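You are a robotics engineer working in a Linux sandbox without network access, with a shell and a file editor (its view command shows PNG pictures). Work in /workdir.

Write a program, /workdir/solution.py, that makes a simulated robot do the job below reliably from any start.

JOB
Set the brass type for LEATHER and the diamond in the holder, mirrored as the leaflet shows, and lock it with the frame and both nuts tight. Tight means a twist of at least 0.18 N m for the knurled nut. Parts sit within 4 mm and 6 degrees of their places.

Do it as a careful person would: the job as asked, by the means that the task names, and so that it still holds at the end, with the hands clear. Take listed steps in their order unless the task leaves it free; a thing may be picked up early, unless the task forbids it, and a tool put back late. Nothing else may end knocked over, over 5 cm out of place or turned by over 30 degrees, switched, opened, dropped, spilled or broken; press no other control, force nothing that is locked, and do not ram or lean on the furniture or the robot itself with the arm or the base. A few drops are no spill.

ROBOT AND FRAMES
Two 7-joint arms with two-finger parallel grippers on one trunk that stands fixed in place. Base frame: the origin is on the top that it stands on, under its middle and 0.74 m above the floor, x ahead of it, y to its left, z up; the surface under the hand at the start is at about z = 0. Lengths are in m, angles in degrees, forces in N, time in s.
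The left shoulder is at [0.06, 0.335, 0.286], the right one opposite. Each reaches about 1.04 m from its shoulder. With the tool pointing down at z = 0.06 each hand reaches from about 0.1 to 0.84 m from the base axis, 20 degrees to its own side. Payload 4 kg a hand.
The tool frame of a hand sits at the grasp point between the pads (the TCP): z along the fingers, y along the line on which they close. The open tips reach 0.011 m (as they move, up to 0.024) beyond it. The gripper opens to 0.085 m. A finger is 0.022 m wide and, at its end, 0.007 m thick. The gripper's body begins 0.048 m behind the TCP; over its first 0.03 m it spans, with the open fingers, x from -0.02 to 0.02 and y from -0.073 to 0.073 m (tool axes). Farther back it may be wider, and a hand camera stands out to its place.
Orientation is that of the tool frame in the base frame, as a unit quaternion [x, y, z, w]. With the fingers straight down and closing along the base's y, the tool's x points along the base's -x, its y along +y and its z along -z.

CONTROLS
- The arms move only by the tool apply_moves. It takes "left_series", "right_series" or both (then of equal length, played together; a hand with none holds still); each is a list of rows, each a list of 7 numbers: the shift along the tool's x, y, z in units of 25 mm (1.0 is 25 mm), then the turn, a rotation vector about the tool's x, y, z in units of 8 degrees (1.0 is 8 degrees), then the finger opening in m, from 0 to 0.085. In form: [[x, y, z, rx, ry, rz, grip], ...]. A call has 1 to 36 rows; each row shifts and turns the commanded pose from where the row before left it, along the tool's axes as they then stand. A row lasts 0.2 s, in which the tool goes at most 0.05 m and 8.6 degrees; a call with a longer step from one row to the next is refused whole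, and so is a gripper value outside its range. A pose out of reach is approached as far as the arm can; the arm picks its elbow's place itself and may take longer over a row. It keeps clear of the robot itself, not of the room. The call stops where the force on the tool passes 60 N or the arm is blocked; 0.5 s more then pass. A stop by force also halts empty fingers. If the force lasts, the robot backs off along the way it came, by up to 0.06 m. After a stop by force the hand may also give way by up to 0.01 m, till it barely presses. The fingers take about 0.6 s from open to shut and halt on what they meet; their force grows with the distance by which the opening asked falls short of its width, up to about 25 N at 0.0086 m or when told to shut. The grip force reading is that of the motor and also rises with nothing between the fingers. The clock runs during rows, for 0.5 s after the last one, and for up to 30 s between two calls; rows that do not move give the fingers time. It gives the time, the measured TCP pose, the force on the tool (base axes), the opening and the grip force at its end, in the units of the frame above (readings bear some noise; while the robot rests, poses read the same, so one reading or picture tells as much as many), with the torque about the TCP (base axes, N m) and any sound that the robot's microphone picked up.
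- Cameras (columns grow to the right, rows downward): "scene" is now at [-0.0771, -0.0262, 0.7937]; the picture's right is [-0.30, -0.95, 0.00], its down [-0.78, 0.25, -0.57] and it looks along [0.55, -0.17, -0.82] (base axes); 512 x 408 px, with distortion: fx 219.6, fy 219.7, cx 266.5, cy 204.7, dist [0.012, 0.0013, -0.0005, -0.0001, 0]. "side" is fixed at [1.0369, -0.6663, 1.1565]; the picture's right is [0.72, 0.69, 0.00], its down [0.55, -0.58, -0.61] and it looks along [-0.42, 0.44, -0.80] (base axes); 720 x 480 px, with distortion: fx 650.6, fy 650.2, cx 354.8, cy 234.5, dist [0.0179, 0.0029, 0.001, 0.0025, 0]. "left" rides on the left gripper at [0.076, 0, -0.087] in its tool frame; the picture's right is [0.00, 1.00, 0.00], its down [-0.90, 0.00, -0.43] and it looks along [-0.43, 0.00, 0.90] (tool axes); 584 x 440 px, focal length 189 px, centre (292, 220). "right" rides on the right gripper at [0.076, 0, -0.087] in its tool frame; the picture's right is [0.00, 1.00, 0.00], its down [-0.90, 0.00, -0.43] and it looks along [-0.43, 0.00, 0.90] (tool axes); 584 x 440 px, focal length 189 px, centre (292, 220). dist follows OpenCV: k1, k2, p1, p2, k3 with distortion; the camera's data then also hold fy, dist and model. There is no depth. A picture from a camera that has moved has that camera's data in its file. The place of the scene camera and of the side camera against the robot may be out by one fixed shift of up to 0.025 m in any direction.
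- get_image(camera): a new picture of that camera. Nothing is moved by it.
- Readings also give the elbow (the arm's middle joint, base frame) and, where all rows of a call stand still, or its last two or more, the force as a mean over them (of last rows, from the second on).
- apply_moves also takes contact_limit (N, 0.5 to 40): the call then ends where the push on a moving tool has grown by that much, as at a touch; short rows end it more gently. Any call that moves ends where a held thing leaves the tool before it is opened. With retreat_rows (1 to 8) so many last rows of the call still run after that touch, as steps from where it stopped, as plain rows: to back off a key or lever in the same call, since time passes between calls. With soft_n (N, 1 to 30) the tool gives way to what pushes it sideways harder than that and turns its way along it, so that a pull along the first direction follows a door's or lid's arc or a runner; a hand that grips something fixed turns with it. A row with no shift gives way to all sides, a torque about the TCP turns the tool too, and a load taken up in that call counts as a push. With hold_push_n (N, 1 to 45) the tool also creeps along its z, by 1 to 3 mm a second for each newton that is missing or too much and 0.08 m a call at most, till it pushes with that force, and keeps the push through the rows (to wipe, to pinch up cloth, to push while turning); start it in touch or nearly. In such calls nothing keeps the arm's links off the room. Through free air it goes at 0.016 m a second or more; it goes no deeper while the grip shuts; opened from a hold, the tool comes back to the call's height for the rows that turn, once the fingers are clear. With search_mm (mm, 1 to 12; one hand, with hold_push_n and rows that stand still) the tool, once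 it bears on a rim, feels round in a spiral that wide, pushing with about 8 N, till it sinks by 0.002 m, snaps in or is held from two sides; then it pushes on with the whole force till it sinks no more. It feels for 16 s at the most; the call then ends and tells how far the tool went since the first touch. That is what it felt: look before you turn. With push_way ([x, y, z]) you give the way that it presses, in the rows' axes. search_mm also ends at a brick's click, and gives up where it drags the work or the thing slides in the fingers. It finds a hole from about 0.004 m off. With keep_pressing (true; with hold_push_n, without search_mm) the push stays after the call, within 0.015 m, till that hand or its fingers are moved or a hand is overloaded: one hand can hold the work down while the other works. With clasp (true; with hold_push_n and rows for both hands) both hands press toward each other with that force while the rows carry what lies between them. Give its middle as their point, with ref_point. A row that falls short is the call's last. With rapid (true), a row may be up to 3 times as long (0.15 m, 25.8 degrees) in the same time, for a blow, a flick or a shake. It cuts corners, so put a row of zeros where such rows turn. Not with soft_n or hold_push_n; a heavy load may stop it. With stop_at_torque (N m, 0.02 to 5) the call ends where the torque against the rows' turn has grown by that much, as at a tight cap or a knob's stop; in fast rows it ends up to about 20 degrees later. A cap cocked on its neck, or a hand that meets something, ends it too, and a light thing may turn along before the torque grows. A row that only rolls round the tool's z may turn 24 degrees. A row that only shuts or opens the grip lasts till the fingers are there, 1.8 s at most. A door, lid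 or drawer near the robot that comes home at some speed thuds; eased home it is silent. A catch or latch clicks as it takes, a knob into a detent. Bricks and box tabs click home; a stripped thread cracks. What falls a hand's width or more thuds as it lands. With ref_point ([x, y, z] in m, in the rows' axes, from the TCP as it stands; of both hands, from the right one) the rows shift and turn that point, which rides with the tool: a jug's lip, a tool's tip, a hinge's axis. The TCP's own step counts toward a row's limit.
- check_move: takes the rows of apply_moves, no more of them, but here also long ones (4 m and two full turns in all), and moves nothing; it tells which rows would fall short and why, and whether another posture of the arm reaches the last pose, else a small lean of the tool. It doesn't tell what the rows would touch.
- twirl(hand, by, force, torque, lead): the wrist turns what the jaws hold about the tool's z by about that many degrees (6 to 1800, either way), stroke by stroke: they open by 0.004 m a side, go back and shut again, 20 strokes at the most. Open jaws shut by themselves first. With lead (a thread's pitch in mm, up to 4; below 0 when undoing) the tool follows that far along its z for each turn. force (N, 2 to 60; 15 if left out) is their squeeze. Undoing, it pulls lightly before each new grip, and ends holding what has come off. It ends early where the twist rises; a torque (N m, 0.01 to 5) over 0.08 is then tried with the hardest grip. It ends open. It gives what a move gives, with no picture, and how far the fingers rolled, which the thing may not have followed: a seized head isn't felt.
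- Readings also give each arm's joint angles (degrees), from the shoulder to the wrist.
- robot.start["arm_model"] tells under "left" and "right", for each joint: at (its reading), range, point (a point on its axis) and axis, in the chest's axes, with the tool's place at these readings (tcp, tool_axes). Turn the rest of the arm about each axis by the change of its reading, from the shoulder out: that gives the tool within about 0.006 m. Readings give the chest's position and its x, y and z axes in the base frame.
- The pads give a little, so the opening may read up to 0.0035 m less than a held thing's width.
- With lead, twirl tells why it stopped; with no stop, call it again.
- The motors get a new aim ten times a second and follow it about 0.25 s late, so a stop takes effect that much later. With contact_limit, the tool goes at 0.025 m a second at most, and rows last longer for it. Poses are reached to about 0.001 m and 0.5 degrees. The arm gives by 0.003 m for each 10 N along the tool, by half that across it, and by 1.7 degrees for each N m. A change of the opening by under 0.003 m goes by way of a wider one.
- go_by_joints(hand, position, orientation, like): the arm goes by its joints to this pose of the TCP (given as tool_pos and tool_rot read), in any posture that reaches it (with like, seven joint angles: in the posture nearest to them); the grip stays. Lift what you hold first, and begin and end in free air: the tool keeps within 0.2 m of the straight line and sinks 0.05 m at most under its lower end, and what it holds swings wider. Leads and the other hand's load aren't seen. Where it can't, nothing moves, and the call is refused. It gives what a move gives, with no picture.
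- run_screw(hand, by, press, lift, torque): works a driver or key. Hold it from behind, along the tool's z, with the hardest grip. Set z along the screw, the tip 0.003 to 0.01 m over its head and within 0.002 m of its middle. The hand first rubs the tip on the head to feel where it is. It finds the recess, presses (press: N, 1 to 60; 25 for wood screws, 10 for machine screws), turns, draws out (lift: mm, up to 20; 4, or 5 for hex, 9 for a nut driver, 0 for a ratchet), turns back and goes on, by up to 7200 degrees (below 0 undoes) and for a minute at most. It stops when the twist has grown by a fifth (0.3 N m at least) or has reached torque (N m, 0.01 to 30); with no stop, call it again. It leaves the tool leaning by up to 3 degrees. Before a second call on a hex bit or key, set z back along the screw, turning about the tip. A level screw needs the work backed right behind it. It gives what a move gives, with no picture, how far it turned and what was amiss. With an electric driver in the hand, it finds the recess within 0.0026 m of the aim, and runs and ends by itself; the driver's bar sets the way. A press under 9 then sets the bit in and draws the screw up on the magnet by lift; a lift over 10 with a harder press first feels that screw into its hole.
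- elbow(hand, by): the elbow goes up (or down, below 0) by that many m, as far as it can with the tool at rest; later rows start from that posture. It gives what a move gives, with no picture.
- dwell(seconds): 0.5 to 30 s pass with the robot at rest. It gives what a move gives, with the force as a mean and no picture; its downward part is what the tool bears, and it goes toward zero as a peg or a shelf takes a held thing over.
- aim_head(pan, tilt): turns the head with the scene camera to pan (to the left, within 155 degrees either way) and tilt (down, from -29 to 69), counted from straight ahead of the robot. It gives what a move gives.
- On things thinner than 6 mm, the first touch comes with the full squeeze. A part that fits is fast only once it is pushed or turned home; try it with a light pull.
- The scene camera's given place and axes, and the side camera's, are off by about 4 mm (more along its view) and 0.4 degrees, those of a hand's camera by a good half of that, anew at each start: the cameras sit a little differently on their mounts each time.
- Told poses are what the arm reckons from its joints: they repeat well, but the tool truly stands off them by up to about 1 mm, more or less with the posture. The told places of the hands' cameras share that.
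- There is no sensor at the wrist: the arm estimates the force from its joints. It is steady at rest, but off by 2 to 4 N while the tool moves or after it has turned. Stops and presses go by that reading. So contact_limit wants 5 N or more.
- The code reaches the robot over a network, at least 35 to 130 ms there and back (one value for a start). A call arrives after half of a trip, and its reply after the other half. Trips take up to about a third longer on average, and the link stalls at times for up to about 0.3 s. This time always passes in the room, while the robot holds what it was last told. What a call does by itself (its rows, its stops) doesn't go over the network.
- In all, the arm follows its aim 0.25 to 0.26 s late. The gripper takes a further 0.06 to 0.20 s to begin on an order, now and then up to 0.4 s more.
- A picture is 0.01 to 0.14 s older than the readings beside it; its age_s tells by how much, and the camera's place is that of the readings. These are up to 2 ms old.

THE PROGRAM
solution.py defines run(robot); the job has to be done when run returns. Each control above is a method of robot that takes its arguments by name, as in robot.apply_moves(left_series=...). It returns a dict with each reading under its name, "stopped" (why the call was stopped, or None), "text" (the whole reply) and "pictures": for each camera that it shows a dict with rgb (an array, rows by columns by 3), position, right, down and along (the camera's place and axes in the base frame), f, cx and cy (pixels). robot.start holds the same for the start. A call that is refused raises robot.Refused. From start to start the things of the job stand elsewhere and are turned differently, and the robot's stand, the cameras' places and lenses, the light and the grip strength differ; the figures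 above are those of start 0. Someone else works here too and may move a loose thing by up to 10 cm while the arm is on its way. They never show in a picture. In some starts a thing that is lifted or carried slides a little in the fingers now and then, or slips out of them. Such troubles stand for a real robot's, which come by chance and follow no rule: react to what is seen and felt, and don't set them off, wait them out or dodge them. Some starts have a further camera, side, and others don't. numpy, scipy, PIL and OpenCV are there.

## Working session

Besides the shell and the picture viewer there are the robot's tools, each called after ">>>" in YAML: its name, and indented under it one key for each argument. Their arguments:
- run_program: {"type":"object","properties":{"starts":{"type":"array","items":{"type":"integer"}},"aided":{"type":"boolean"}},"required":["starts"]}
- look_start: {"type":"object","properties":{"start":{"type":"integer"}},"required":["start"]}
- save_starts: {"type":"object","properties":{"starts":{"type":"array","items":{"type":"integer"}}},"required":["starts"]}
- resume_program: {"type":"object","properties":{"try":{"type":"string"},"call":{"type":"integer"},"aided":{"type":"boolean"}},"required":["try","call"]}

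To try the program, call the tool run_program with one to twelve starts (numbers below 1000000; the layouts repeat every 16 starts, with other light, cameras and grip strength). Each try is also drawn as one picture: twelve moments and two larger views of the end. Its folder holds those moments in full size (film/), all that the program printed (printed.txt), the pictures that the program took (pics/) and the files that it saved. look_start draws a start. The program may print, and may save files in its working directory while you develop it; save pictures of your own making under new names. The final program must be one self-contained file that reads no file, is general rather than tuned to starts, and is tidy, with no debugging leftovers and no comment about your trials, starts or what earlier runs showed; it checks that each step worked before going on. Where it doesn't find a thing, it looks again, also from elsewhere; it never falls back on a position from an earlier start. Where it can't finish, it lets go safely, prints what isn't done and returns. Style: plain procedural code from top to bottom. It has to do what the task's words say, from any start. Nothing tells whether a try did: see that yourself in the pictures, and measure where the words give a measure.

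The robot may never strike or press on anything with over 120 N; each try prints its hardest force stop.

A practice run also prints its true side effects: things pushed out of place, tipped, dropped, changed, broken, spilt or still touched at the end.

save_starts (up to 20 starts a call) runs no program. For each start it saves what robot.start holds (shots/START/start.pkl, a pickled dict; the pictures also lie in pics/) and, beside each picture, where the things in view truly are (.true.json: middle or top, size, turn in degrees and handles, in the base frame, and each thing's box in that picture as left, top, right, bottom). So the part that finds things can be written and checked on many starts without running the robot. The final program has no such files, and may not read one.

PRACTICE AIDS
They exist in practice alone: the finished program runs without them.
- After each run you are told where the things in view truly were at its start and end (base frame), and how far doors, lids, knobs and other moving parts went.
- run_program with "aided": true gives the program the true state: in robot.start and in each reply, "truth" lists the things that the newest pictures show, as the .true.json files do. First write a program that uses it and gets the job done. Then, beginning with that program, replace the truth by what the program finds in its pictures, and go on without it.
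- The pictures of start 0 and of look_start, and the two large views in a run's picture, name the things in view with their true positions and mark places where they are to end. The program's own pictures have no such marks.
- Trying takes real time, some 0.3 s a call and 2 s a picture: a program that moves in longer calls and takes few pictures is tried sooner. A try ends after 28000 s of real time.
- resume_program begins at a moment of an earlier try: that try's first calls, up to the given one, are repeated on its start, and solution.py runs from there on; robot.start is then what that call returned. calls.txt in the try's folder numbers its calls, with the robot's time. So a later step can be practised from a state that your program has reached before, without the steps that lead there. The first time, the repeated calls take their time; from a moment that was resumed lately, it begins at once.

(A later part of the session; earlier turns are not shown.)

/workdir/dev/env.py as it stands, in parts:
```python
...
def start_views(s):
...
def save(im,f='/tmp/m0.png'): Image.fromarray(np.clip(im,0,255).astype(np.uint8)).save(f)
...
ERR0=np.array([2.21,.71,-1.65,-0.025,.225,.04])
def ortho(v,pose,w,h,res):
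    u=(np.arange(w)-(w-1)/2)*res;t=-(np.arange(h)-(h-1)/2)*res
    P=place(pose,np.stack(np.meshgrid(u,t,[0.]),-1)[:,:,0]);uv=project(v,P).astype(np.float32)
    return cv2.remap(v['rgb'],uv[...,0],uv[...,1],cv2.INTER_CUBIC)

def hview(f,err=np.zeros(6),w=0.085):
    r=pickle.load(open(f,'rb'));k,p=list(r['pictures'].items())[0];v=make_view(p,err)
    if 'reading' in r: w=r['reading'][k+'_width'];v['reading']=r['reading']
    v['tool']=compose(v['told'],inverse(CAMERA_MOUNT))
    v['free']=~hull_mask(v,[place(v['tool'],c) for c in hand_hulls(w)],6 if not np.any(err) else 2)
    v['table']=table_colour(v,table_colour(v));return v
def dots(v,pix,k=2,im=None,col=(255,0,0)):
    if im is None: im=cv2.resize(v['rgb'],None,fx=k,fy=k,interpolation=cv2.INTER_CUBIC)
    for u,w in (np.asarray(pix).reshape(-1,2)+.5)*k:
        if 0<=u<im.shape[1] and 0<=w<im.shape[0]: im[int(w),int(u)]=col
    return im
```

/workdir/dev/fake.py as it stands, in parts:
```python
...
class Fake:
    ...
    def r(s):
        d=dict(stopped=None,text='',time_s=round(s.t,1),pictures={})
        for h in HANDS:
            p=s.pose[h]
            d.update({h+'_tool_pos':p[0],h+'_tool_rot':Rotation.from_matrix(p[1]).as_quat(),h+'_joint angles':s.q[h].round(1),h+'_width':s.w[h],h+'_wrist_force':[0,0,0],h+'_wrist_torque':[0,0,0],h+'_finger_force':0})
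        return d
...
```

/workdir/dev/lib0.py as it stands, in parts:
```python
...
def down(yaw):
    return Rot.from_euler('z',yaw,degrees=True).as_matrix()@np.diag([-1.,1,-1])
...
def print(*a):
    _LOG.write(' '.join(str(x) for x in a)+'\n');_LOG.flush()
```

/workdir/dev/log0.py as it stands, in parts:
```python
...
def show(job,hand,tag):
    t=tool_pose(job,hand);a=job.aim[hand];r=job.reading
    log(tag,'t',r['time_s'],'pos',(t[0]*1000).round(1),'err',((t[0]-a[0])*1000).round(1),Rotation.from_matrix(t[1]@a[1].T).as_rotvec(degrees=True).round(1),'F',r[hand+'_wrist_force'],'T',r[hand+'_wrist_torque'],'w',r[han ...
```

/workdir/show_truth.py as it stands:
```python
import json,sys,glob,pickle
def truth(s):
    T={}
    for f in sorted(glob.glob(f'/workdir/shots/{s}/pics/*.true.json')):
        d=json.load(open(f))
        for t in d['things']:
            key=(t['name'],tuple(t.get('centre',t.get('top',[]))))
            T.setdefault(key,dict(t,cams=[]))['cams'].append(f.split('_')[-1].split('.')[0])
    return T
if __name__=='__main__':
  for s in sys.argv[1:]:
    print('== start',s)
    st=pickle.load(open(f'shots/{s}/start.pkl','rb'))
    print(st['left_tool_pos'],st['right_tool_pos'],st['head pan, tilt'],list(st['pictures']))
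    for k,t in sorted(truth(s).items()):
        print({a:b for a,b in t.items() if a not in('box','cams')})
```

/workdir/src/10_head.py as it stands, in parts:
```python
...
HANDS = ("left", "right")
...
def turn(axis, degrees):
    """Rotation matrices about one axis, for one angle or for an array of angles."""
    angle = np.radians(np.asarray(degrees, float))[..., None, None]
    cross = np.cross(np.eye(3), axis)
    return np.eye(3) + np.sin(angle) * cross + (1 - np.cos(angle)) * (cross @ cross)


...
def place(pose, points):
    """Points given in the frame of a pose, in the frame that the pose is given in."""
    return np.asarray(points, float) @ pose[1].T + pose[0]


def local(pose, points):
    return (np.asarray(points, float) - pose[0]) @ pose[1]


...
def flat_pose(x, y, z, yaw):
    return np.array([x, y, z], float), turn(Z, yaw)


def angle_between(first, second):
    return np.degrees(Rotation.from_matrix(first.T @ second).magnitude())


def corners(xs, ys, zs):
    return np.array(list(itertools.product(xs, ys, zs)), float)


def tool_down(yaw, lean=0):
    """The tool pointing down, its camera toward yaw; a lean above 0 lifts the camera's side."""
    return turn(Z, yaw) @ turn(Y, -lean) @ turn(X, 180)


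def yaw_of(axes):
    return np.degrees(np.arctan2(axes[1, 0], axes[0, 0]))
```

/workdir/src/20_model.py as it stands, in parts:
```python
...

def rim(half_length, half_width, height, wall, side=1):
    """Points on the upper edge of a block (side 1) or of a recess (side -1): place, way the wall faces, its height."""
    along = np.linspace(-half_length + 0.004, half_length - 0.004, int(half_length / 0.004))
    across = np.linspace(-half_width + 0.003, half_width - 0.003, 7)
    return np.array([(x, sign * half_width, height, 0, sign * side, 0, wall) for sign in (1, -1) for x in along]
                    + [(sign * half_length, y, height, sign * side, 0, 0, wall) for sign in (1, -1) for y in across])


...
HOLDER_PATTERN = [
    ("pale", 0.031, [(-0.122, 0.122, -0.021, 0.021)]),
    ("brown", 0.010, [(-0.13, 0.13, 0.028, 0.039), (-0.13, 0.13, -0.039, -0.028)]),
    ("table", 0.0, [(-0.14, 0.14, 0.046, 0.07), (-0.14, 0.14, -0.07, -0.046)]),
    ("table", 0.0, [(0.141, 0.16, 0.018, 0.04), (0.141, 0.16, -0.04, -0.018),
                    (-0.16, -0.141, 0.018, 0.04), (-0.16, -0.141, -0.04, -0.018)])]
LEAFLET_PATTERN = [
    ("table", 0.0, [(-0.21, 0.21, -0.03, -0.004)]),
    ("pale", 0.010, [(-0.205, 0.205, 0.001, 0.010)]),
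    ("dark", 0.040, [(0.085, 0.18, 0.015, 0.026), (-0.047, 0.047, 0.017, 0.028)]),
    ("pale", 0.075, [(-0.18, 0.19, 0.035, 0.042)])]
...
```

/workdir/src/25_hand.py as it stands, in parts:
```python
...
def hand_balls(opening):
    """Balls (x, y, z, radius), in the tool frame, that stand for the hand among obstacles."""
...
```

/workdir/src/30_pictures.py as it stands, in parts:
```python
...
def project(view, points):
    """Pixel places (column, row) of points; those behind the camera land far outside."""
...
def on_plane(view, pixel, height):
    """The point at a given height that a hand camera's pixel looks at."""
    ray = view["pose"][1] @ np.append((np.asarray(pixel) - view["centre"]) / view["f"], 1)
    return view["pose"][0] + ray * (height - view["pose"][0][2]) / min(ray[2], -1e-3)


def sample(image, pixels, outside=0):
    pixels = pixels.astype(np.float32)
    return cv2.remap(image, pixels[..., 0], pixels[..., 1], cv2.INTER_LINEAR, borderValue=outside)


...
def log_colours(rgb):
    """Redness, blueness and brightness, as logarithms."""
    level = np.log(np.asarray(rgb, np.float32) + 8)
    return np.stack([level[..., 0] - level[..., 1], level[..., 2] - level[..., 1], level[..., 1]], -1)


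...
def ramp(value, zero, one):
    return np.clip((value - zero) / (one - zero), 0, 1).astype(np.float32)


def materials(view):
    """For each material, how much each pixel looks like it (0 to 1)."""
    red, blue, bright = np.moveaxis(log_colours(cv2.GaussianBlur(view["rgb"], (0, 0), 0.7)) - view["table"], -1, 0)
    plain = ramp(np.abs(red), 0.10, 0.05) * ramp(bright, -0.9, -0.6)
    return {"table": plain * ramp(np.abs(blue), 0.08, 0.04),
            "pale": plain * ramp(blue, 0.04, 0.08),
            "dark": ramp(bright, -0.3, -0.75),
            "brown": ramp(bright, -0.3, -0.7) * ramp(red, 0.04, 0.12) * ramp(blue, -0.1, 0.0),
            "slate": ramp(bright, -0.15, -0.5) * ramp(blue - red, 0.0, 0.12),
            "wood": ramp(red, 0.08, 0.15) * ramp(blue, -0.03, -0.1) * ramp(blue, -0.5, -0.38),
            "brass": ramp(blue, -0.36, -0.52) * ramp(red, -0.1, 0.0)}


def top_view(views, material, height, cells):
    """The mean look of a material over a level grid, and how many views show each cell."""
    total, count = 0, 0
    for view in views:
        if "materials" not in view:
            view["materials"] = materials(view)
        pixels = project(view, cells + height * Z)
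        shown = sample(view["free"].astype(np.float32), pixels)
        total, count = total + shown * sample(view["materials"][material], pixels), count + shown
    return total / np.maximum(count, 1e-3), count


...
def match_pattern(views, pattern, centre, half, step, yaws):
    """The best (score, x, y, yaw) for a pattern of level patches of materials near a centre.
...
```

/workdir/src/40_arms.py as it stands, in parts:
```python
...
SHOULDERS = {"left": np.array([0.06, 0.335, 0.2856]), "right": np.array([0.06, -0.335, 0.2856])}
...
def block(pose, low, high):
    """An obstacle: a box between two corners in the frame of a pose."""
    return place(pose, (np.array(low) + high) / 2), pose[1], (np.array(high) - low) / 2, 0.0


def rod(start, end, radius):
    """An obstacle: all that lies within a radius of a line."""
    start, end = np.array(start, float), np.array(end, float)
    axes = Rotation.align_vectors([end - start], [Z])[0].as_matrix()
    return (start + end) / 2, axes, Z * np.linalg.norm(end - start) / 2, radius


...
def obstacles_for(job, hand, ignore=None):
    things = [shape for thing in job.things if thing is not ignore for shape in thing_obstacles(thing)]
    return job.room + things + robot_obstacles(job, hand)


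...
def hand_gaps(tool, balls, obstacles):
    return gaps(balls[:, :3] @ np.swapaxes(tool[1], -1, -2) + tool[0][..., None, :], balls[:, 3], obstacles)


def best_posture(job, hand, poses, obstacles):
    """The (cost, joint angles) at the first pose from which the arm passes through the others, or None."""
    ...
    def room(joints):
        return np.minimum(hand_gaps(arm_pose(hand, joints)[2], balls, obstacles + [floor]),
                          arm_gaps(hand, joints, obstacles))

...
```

View /tmp/m0.png

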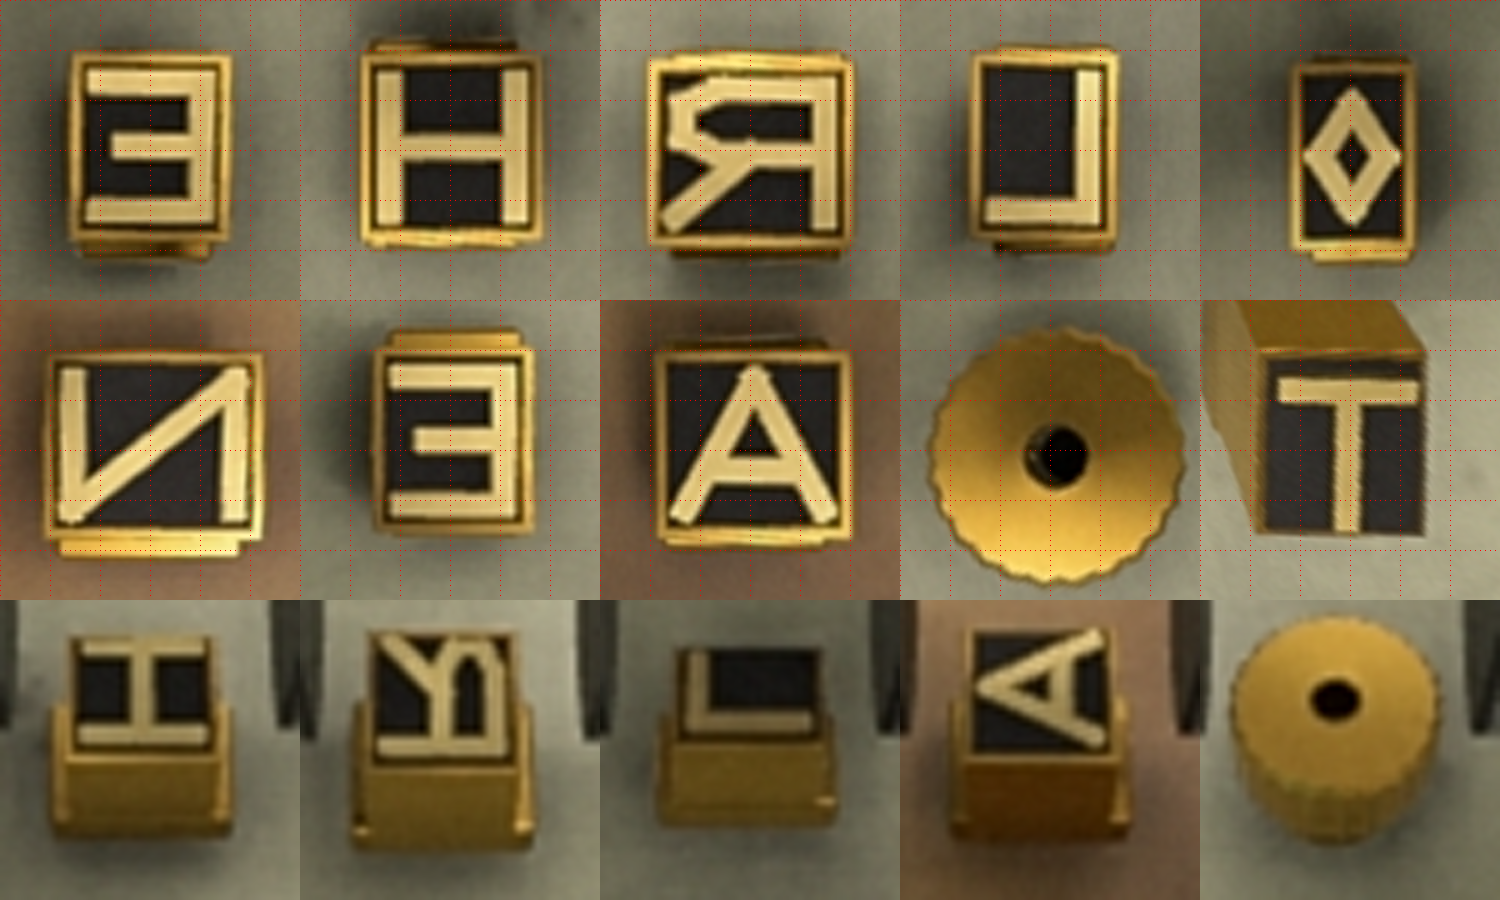

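```bash
cd /workdir; python3 - <<'E'
s=open('src/20_model.py').read()
s=s.replace('''def rim(half_length''','''# The frame of a loose part is at its middle; a type's letter faces +z and stands toward +y.
LINE = "LEATHERD"
TYPE_WIDTHS = {"L": 0.015, "E": 0.016, "A": 0.020, "T": 0.017, "H": 0.019, "R": 0.021, "D": 0.013,
               "F": 0.014, "N": 0.022}
FOOT_DEPTH, BODY_DEPTH, TYPE_HEIGHT = 0.025, 0.019, 0.024
# The mirrored letters, and the diamond D, as lines through points of a square from -1 to 1.
STROKES = {"L": [[(1, 1), (1, -1), (-1, -1)]],
           "E": [[(-1, 1), (1, 1), (1, -1), (-1, -1)], [(1, 0), (-0.5, 0)]],
           "A": [[(-1, -1), (0, 1), (1, -1)], [(-0.55, -0.36), (0.55, -0.36)]],
           "T": [[(-1, 1), (1, 1)], [(0, 1), (0, -1)]],
           "H": [[(-1, -1), (-1, 1)], [(1, -1), (1, 1)], [(-1, 0), (1, 0)]],
           "R": [[(1, -1), (1, 1), (-0.5, 1), (-0.92, 0.75), (-0.92, 0.2), (-0.5, -0.05), (1, -0.05)],
                 [(-0.1, -0.1), (-0.95, -1)]],
           "D": [[(0, 0.8), (0.95, 0), (0, -0.8), (-0.95, 0), (0, 0.8)]],
           "F": [[(-1, 1), (1, 1), (1, -1)], [(1, 0), (-0.5, 0)]],
           "N": [[(1, -1), (1, 1), (-1, -1), (-1, 1)]]}
# Paints say: belongs to the part, belongs to its dark face, belongs to the letter.
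BRASS, PLATE, LETTER, HOLE = (255, 0, 0), (255, 255, 0), (255, 255, 255), (0, 0, 0)


def type_shapes(letter):
    """A type as convex shapes in drawing order: (corners, paint, side along z from which it shows)."""
    half = TYPE_WIDTHS[letter] / 2
    shapes = [(corners((-half, half), (-FOOT_DEPTH / 2, FOOT_DEPTH / 2), (-0.012, -0.0052)), BRASS, 0),
              (corners((-half, half), (-BODY_DEPTH / 2, BODY_DEPTH / 2), (-0.012, 0.0108)), BRASS, 0),
              (corners((0.0008 - half, half - 0.0008), (-0.0087, 0.0087), [0.011]), PLATE, 1)]
    for stroke in STROKES[letter]:
        for start, end in itertools.pairwise(np.array(stroke) * [half - 0.003, 0.0065]):
            way = turn(Z, np.degrees(np.arctan2(*(end - start)[::-1])))
            bar = corners((-0.0011, np.linalg.norm(end - start) + 0.0011), (-0.0013, 0.0013), (0.011, 0.012))
            shapes.append((place((np.append(start, 0), way), bar), LETTER, 1))
    return shapes


def disc(radius, *heights):
    return np.vstack([turn(Z, np.arange(0, 360, 20)) @ (radius, 0, height) for height in heights])


SHAPES = {letter: type_shapes(letter) for letter in TYPE_WIDTHS}
SHAPES["nut"] = [(disc(0.013, -0.0005, 0.0115), BRASS, 0), (disc(0.0085, -0.0115, 0.0), BRASS, 0),
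                 (disc(0.0031, 0.0115), HOLE, 1), (disc(0.0031, -0.0115), HOLE, -1)]
OUTLINES = {kind: np.vstack([shapes[0][0], shapes[1][0]]) for kind, shapes in SHAPES.items()}
OUTLINES["frame"] = corners((-0.122, 0.122), (-0.022, 0.022), (-0.0025, 0.0025))
# The ways in which parts come to rest: upright, on a side, on the front or back, upside down.
TYPE_RESTS = [np.eye(3), turn(Y, 90), turn(Y, -90), turn(X, 100), turn(X, -100), turn(X, 180)]
NUT_RESTS = [np.eye(3), turn(X, 180), turn(X, 90), turn(X, 68)]


def rim(half_length''')
open('src/20_model.py','w').write(s)
s=open('src/30_pictures.py').read()
s=s.replace('''            "brass": ramp(blue, -0.36, -0.52) * ramp(red, -0.1, 0.0)}''','''            "brass": ramp(1 - np.exp(blue) - 0.8 * np.clip(red, 0, 0.21), 0.06, 0.32) * ramp(red, -0.12, -0.02),
            "black": ramp(bright, -1.0, -1.3)}''')
open('src/30_pictures.py','w').write(s)
E
cat > src/55_brass.py <<'E'


# ---------------------------------------------------------------- fitting brass parts by their looks

COMPASS = turn(Z, np.arange(0, 360, 22.5))[:, :2, 0]


def cut_out(view, point, radius=0.027):
    """The square of a view around a point, or None where the view shows too little of it."""
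    centre = project(view, point)
    size = np.abs(project(view, point + radius * np.vstack([np.eye(3), -np.eye(3)])) - centre).max()
    low = np.maximum(centre - size, 0).astype(int)
    high = np.minimum(centre + size + 1, view["rgb"].shape[1::-1]).astype(int)
    if size > 120 or (high - low).min() < size * 1.3:
        return None
    window = np.s_[low[1]:high[1], low[0]:high[0]]
    patch = {name: view[name] for name in ("pose", "f", "bend")}
    patch.update({name: materials(view)[name][window] for name in ("brass", "black")})
    grey = cv2.GaussianBlur(view["rgb"][window][..., :2].mean(2), (0, 0), 0.5)
    return dict(patch, centre=view["centre"] - low, grey=grey, free=view["free"][window].astype(np.float32))


def render(patch, kind, pose):
    """How much of each pixel a part covers, how much its dark face, and how much its letter."""
    rows, columns = patch["grey"].shape
    canvas = np.zeros((3 * rows, 3 * columns, 3), np.uint8)
    height = local(pose, patch["pose"][0])[2]
    shapes = [(points, paint) for points, paint, side in SHAPES[kind] if side == 0 or side * height > 0.012]
    pixels = project(patch, place(pose, np.vstack([points for points, _ in shapes])))
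    pixels, done = np.round((3 * pixels + 1) * 16).astype(np.int32), 0
    for points, paint in shapes:
        cv2.fillConvexPoly(canvas, cv2.convexHull(pixels[done:done + len(points)]), paint, shift=4)
        done += len(points)
    drawn = cv2.resize(canvas, (columns, rows), interpolation=cv2.INTER_AREA).astype(np.float32) / 255
    return cv2.split(cv2.GaussianBlur(drawn, (5, 5), 0.85))


def misfit(patch, kind, pose, outline):
    """Pixel by pixel, how the patch differs from a part's outline (weighted) and face; and the part's area."""
    cover, face, letter = render(patch, kind, pose)
    errors = outline * (patch["brass"] - cover) * (1 - face) ** 2
    inner = face ** 3 * patch["free"]
    if inner.sum() > 5:
        share = letter / np.maximum(face, 0.01)
        dark, light = ((patch["grey"] * inner * part).sum() / ((inner * part).sum() + 1e-3)
                       for part in ((1 - share) ** 4, share ** 4))
        errors = errors + inner * (np.clip((patch["grey"] - dark) / max(light - dark, 0.7 * dark + 10), -0.2, 1.2) - share)
    return (errors * patch["free"]).ravel(), ((cover if outline else face) * patch["free"]).sum()


def fit_looks(patches, kind, pose, axes, rounds=4, outline=1.0):
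    """Improve a part's pose along and about some axes, rows of (shift, turn); gives it with the misfit left."""
    def moved(values):
        shift, spin = np.split(values @ axes, 2)
        return pose[0] + shift / 1000, Rotation.from_rotvec(3 * spin, degrees=True).as_matrix() @ pose[1]

    def errors(values):
        return np.concatenate([misfit(patch, kind, moved(values), outline)[0] for patch in patches])

    values, now = np.zeros(len(axes)), errors(np.zeros(len(axes)))
    for _ in range(rounds):
        slope = np.array([errors(values + step) - errors(values - step) for step in 0.35 * np.eye(len(axes))]) / 0.7
        step = np.clip(-np.linalg.solve(slope @ slope.T + 0.02 * np.eye(len(axes)), slope @ now), -1.5, 1.5)
        trials = [(errors(values + size * step), size) for size in (0.6, 1.2, 2.4)]
        better, size = min(trials, key=lambda trial: trial[0] @ trial[0])
        if better @ better >= now @ now:
            break
        values, now = values + size * step, better
    return moved(values)


def badness(patches, kind, pose, outline=1.0):
    """The squared misfit of a part as a share of its area: near 0 where it explains the patches."""
    pairs = [misfit(patch, kind, pose, outline) for patch in patches]
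    return np.mean([(errors @ errors + 3) / (area + 3) for errors, area in pairs])


def blob_of(patch, point):
    """The pixels of the brass thing nearest to a point, with its dark face; None if there is none."""
    brass = (patch["brass"] * patch["free"] > 0.5).astype(np.uint8)
    near = cv2.dilate(brass, cv2.getStructuringElement(cv2.MORPH_ELLIPSE, (9, 9)))
    solid = brass | (near & (patch["black"] * patch["free"] > 0.5))
    count, labels, stats, centres = cv2.connectedComponentsWithStats(cv2.dilate(solid, np.ones((3, 3), np.uint8)))
    large = [label for label in range(1, count) if brass[labels == label].sum() > brass.size / 60]
    if not large:
        return None
    label = min(large, key=lambda label: np.linalg.norm(centres[label] - project(patch, point)))
    return np.argwhere((labels == label) & (solid > 0))[:, ::-1]


def resting_guesses(patch, blob, kinds, floors):
    """Resting poses (misfit, kind, pose, floor) whose outlines are most like that of a blob."""
    extent = (blob @ COMPASS.T).max(0) + 0.4
    guesses = []
    for kind, floor in itertools.product(kinds, floors):
        for rest in NUT_RESTS if kind == "nut" else TYPE_RESTS:
            axes = turn(Z, [0] if kind == "nut" and abs(rest[2, 2]) > 0.9 else np.arange(0, 360, 12)) @ rest
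            outlines = OUTLINES[kind] @ np.swapaxes(axes, 1, 2)
            middle = on_plane(patch, blob.mean(0), floor - outlines[0, :, 2].min())
            slope = COMPASS @ (project(patch, middle + 0.001 * np.array([X, Y])) - project(patch, middle)).T * 1000
            errors = extent - (project(patch, middle + outlines) @ COMPASS.T).max(1)
            shifts = errors @ np.linalg.pinv(slope).T
            left = np.std(errors - shifts @ slope.T, axis=1) + 0.5 * np.abs(errors.mean(1))
            guesses += [(left[i], kind, (middle + np.append(shifts[i], 0), axes[i]), floor) for i in np.argsort(left)[:8]]
    return sorted(guesses, key=lambda guess: guess[0])


SLIDING = np.eye(6)[[0, 1, 5]]


def recognise(views, point, kinds, floors):
    """The likeliest readings (badness, kind, pose, floor) of the brass thing near a point, the best first."""
    patch = cut_out(views[0], point)
    blob = blob_of(patch, point) if patch else None
    if blob is None:
        return []
    middle = on_plane(patch, blob.mean(0), point[2])
    patches = [patch for patch in (cut_out(view, middle) for view in views) if patch]
    if not patches:
        return []
    guesses = resting_guesses(patch, blob, kinds, floors)[:250]
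    guesses = sorted(guesses, key=lambda guess: badness(patches[:1], *guess[1:3]))
    readings = []
    for _, kind, pose, floor in guesses:
        if not any(kind == other[1] and floor == other[3] and angle_between(pose[1], other[2][1]) < 20 for other in readings):
            pose = fit_looks(patches, kind, pose, SLIDING, rounds=3)
            readings.append((badness(patches, kind, pose), kind, pose, floor))
        if len(readings) == 8:
            break
    return sorted(readings, key=lambda reading: reading[0])
E
python3 - <<'E'
s=open('/workdir/src/30_pictures.py').read()
s=s.replace('''    red, blue, bright = np.moveaxis(log_colours(cv2.G''','''    if "materials" in view:
        return view["materials"]
    red, blue, bright = np.moveaxis(log_colours(cv2.G''')
s=s.replace('''    return {"table": plain * ramp(np.abs(blue), 0.08, 0.04),
            "pale"''','''    view["materials"] = {
            "table": plain * ramp(np.abs(blue), 0.08, 0.04),
            "pale"''')
s=s.replace('''-1.0, -1.3)}
''','''-1.0, -1.3)}
    return view["materials"]
''')
a=s.index('            "table": plain');b=s.index('    return view["materials"]\n\n\ndef top_view')
s=s[:a]+s[a:b].replace('            "','        "')+s[b:]
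s=s.replace('''        if "materials" not in view:
            view["materials"] = materials(view)
''','').replace('sample(view["materials"][material], pixels)','sample(materials(view)[material], pixels)')
open('/workdir/src/30_pictures.py','w').write(s)
E
cd dev; cat > t3.py <<'E'
from env import *
P=dict(E0=(.267,-.296,0,-114),H2=(.49,-.122,0,-7),R4=(.316,-.138,0,-178),L5=(.457,.032,0,-116),D6=(.389,.099,0,61),N7=(.174,-.074,.009,-2),E8=(.228,.167,0,-50),A9=(.164,.033,.009,-6),nut3=(.665,.058,0,0))
ims=[]
def tile(patch,kind,pose):
    e=misfit(patch,kind,pose,1)[0].reshape(patch['grey'].shape)
    return np.vstack([cv2.resize(x,(160,160),interpolation=cv2.INTER_NEAREST) for x in(patch['grey'],patch['brass']*255,128+e*200)])
for k,p in P.items():
    V=[hview(f'../runs/009_start0/{n}_{k}.pkl',ERR0) for n in('top','obl')];c=np.array([p[0],p[1],p[2]+.012])
    for sub in (V[:1],V[1:],V):
        t=time.time();R=recognise(sub,c+[.004,.003,0],list(SHAPES),[0,0.009]);b=R[0]
        print(k,(b[2][0]-c)[:2]*1000,round(yaw_of(b[2][1])-p[3],1),' '.join(f'{r[1]}/{r[3]}/{r[2][1][2,2]:.0f}:{r[0]:.3f}' for r in R[:4]),round(time.time()-t,2))
    ims.append(np.vstack([tile(cut_out(v,c),b[1],b[2]) for v in V]))
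save(np.hstack(ims))
E
python3 t3.py
```

```text
E0 [ 0.37  -0.265] 0.3 E/0/1:0.042 E/0.009/1:0.158 F/0/1:0.161 E/0.009/1:0.180 0.33
E0 [ 0.695 -0.705] -1.9 E/0/1:0.054 L/0/1:0.096 E/0.009/1:0.103 F/0/1:0.126 0.18
E0 [ 0.426 -0.32 ] -0.4 E/0/1:0.053 F/0/1:0.157 L/0/1:0.164 F/0.009/1:0.178 0.39
H2 [0.399 0.172] 0.1 H/0/1:0.042 H/0/1:0.042 R/0/1:0.210 H/0.009/1:0.214 0.36
H2 [ 0.866 -0.038] 0.6 H/0/1:0.048 H/0/1:0.048 F/0/1:0.095 L/0/1:0.140 0.19
H2 [0.458 0.163] -0.0 H/0/1:0.050 H/0/1:0.050 R/0/1:0.177 N/0/1:0.237 0.45
R4 [-0.033  0.215] -0.6 R/0/1:0.047 H/0/1:0.218 H/0/1:0.218 R/0.009/1:0.226 0.33
R4 [ 0.177 -0.117] -1.5 R/0/1:0.052 F/0/1:0.080 H/0/1:0.112 H/0/1:0.112 0.17
R4 [0.008 0.17 ] -0.4 R/0/1:0.052 H/0/1:0.165 H/0/1:0.165 N/0/1:0.238 0.41
L5 [0.608 0.436] -0.2 L/0/1:0.043 L/0/1:0.092 L/0.009/1:0.177 L/0.009/1:0.209 0.3
L5 [1.062 0.782] 0.3 L/0/1:0.049 L/0/1:0.049 L/0.009/1:0.118 F/0/1:0.166 0.17
L5 [0.619 0.498] -0.3 L/0/1:0.048 L/0/1:0.063 E/0/1:0.203 F/0/1:0.230 0.37
D6 [ 0.653 -0.125] 0.3 D/0/1:0.051 D/0/1:0.051 D/0/1:0.053 D/0/1:0.053 0.29
D6 [ 0.083 -0.605] -179.5 D/0/1:0.064 D/0/1:0.064 D/0/1:0.065 D/0/1:0.065 0.17
D6 [ 0.589 -0.183] 1.1 D/0/1:0.070 D/0/1:0.070 D/0/1:0.071 D/0/1:0.071 0.37
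N7 [0.426 0.575] -0.3 N/0.009/1:0.030 N/0.009/1:0.030 N/0/1:0.106 N/0/1:0.106 0.38
N7 [0.587 5.791] 180.7 N/0/1:0.063 N/0/1:0.063 T/0.009/1:0.182 T/0.009/1:0.187 0.19
N7 [0.446 0.606] -0.1 N/0.009/1:0.028 N/0.009/1:0.028 N/0/1:0.189 N/0/1:0.189 0.45
E8 [0.91  0.261] 0.6 E/0/1:0.043 E/0/1:0.056 F/0/1:0.140 E/0.009/1:0.153 0.26
E8 [ 0.703 -0.013] 2.2 E/0/1:0.048 L/0/1:0.079 L/0.009/1:0.116 E/0.009/1:0.116 0.16
E8 [0.857 0.248] 0.9 E/0/1:0.048 E/0/1:0.052 F/0/1:0.135 L/0/1:0.146 0.32
A9 [0.446 0.369] 0.2 A/0.009/1:0.034 A/0/1:0.073 A/0.009/1:0.280 A/0/1:0.293 0.35
A9 [2.199 0.286] 1.6 L/0/1:0.148 T/0/1:0.164 F/0/1:0.166 T/0/1:0.170 0.19
A9 [0.555 0.295] -0.0 A/0.009/1:0.048 A/0/1:0.191 A/0.009/1:0.216 A/0.009/1:0.259 0.42
nut3 [ 0.637 -0.742] -0.6 nut/0.009/-1:0.029 nut/0/1:0.030 nut/0/-1:0.102 R/0/-0:0.162 0.27
nut3 [ 0.878 -0.545] -1.7 nut/0/1:0.067 nut/0/-1:0.085 nut/0/0:0.088 E/0/-1:0.091 0.15
nut3 [ 0.661 -0.78 ] -0.8 nut/0/1:0.051 nut/0.009/-1:0.084 nut/0/0:0.149 nut/0/0:0.172 0.33
```

View /tmp/m0.png

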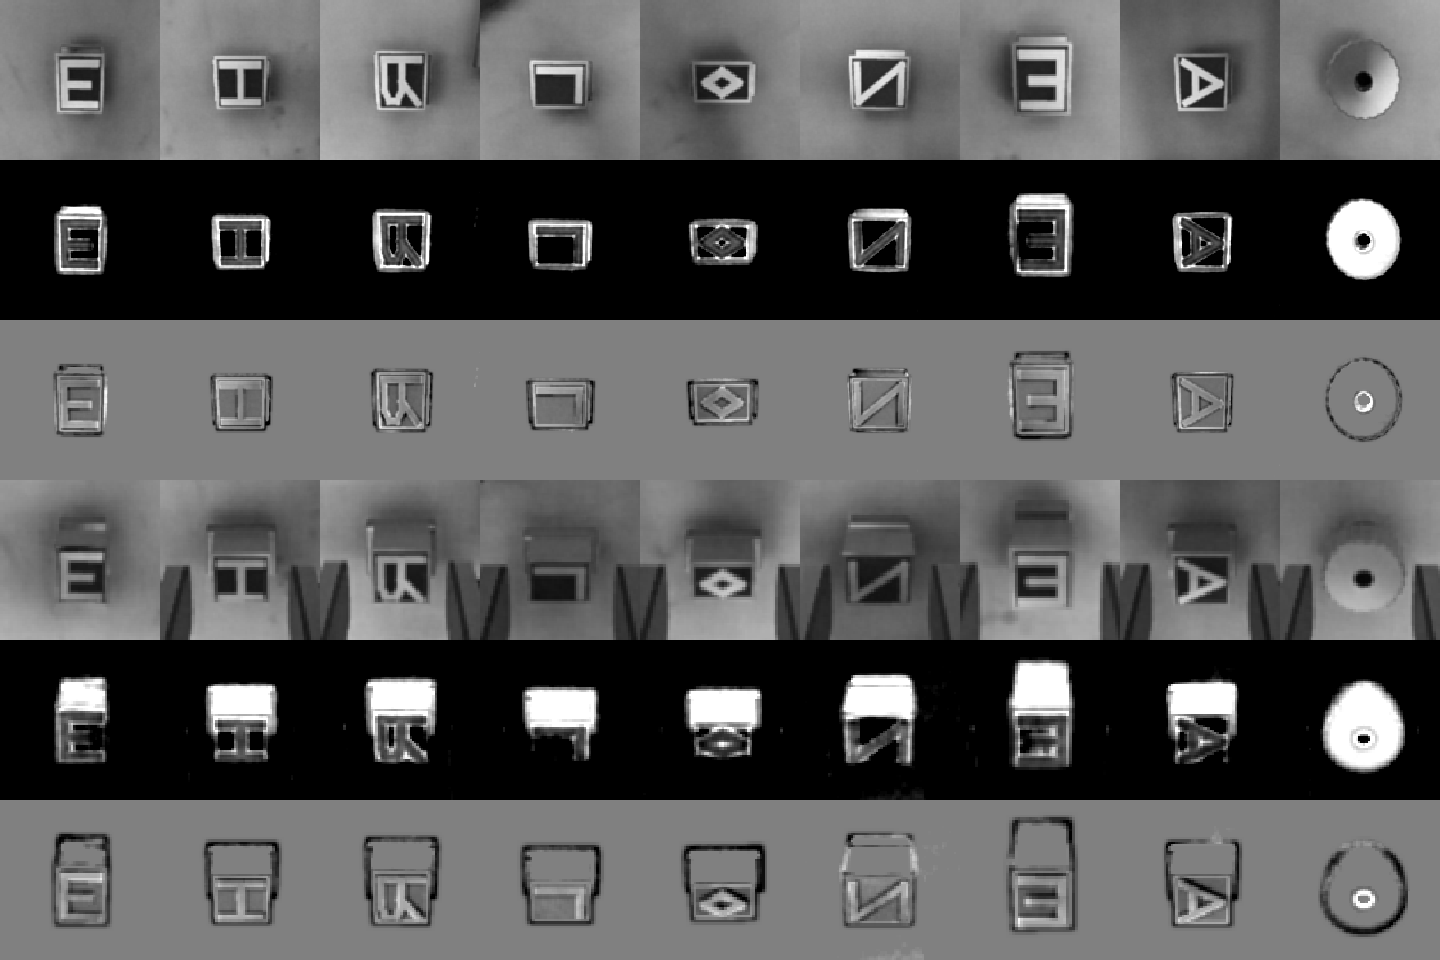

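```bash
cd /workdir
cat > src/60_room.py <<'E'


# ---------------------------------------------------------------- the room

def room_obstacles(holder, leaflet):
    """The table, the wall behind the leaflet, the leaflet on its stand and the holder."""
    shoulder = max(local(holder, point)[1] for point in SHOULDERS.values())
    wall = max(local(holder, place(leaflet, (0, 0.19, 0)))[1], shoulder + 0.085)
    return [block(holder, (-3, -3, -1), (3, 3, 0)), block(holder, (-3, wall, 0), (3, 3, 3)),
            block((leaflet[0], leaflet[1] @ turn(X, -27)), (-0.215, -0.004, -0.01), (0.215, 0.03, 0.302)),
            block(leaflet, (-0.215, 0.13, 0), (0.215, 0.2, 0.265)),
            block(holder, (-0.158, -0.013, 0), (0.158, 0.013, 0.008)),
            block(holder, (-0.135, -0.04, 0), (0.135, 0.04, 0.01)),
            block(holder, (-0.125, -0.024, 0), (0.125, 0.024, 0.031))] + [
        rod(place(holder, (x, 0, 0.03)), place(holder, (x, 0, 0.047)), 0.003) for x in STUDS]


def find_holder_and_leaflet(views):
    """The poses of the holder, its y toward the leaflet, and of the leaflet's lower edge; None if they do not show."""
    score, x, y, yaw = match_pattern(views, HOLDER_PATTERN, (0.45, 0), 0.5, 0.006, range(0, 180, 6))
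    if score < 0.6:
        return None
    _, x, y, yaw = match_pattern(views, HOLDER_PATTERN, (x, y), 0.02, 0.002, yaw + np.arange(-6, 7))
    yaws = [yaw + side + skew for side in (0, 180) for skew in range(-20, 21, 4)]
    score, *leaflet = match_pattern(views, LEAFLET_PATTERN, (x, y), 0.45, 0.006, yaws)
    if score < 0.6:
        return None
    leaflet = flat_pose(*leaflet[:2], 0, leaflet[2])
    return flat_pose(x, y, 0, yaw + 180 * (local(flat_pose(x, y, 0, yaw), leaflet[0])[1] < 0)), leaflet
E
sed -i 's/^FOOT_DEPTH, BODY_DEPTH, TYPE_HEIGHT = .*/&\nSTUDS = (-0.1055, 0.1055)/' src/20_model.py
cd dev; cat > t4.py <<'E'
from fake import *
def thing_obstacles(t): return []
import env;env.thing_obstacles=thing_obstacles
for s in range(16):
    st,V=start_views(s);T={k[0]:v for k,v in truth(s).items()};T.update({k[0]:v for k,v in truth(s+16).items()})
    holder,leaflet=find_holder_and_leaflet([V[k] for k in('scene','left','right')])
    R=Fake(s);job=SimpleNamespace(robot=R,reading=R.r(),things=[],room=room_obstacles(holder,leaflet))
    f=T['locking frame'];fp=flat_pose(*f['centre'],f['yaw']);job.room.append(block(fp,(-.12,-.1,-.03),(.12,.1,-0.015)))
    out=f"{s} holder {holder[0][:2]} {yaw_of(holder[1]):.0f} frame {fp[0][:2]} {f['yaw']:.0f}"
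    for hand in HANDS:
        other=HANDS[hand=='left'];job.reading[other+'_joint angles']=np.array([0,10,0,45,0,40,0.]);obs=obstacles_for(job,hand);res=[]
        for side in (0,5,10,15,20,25):
            ok=[]
            for lean in (0,15,-15,30,45,60):
              for flip in(0,180):
               for sg in(1,-1):
                Rt=turn(Z,f['yaw']+flip)@turn(X,sg*side)@tool_down(0,lean);p=fp[0]-Rt[:,2]*0.018
                poses=[(p+0.05*Z,Rt),(p,Rt)]
                if best_posture(job,hand,poses,obs) and hand_gaps(poses[1],hand_balls(.06)[[i for i,b in enumerate(hand_balls(.06)) if b[3]>0]],obs)>0.003: ok.append(lean)
            if ok: res.append(f'{side}:{min(ok,key=abs)}')
        out+=f" | {hand} {' '.join(res[:3])}"
    print(out)
E
python3 t4.py
```

```text
0 holder [ 0.506 -0.044] 0 frame [ 0.806 -0.092] 98 | left 5:45 10:45 15:30 | right 10:15 15:0 20:0
1 holder [ 0.502 -0.04 ] 0 frame [0.735 0.045] 82 | left 0:15 5:0 10:0 | right 0:30 5:15 10:15
2 holder [ 0.504 -0.038] 0 frame [ 0.802 -0.08 ] 101 | left 0:45 5:45 10:30 | right 15:0 20:0 25:0
3 holder [ 0.498 -0.042] 1 frame [ 0.791 -0.005] 101 | left 0:30 5:30 10:15 | right 15:0 20:0 25:0
4 holder [ 0.502 -0.038] 0 frame [0.797 0.028] 57 | left 15:0 20:0 25:0 | right 0:30 5:30 10:15
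5 holder [ 0.504 -0.036] 1 frame [ 0.744 -0.093] 99 | left 0:30 5:30 10:15 | right 0:15 5:0 10:0
6 holder [ 0.394 -0.244] -46 frame [ 0.558 -0.512] 48 | left  | right 0:0 5:0 10:0
7 holder [ 0.502 -0.044] 0 frame [ 0.805 -0.077] 75 | left 25:0 | right 0:30 5:15 10:15
8 holder [ 0.392 -0.246] -45 frame [ 0.574 -0.467] 67 | left  | right 0:0 5:0 10:0
9 holder [ 0.5   -0.044] 0 frame [ 0.805 -0.057] 80 | left 25:0 | right 0:45 5:30 10:15
10 holder [0.392 0.238] -135 frame [0.263 0.036] -39 | left 0:0 5:0 10:0 | right 0:0 5:0 10:0
11 holder [ 0.498 -0.04 ] 0 frame [ 0.807 -0.006] 74 | left 20:0 25:0 | right 0:30 5:30 10:15
12 holder [ 0.5   -0.038] 0 frame [ 0.796 -0.038] 64 | left 20:0 25:0 | right 0:30 5:15 10:15
13 holder [ 0.502 -0.036] 1 frame [ 0.758 -0.024] 88 | left 0:45 5:30 10:15 | right 0:30 5:15 10:0
14 holder [ 0.506 -0.038] 0 frame [0.773 0.039] 78 | left 10:0 15:0 20:0 | right 0:30 5:30 10:15
15 holder [ 0.394 -0.246] -45 frame [ 0.609 -0.377] 51 | left  | right 0:0 5:0 10:0
```

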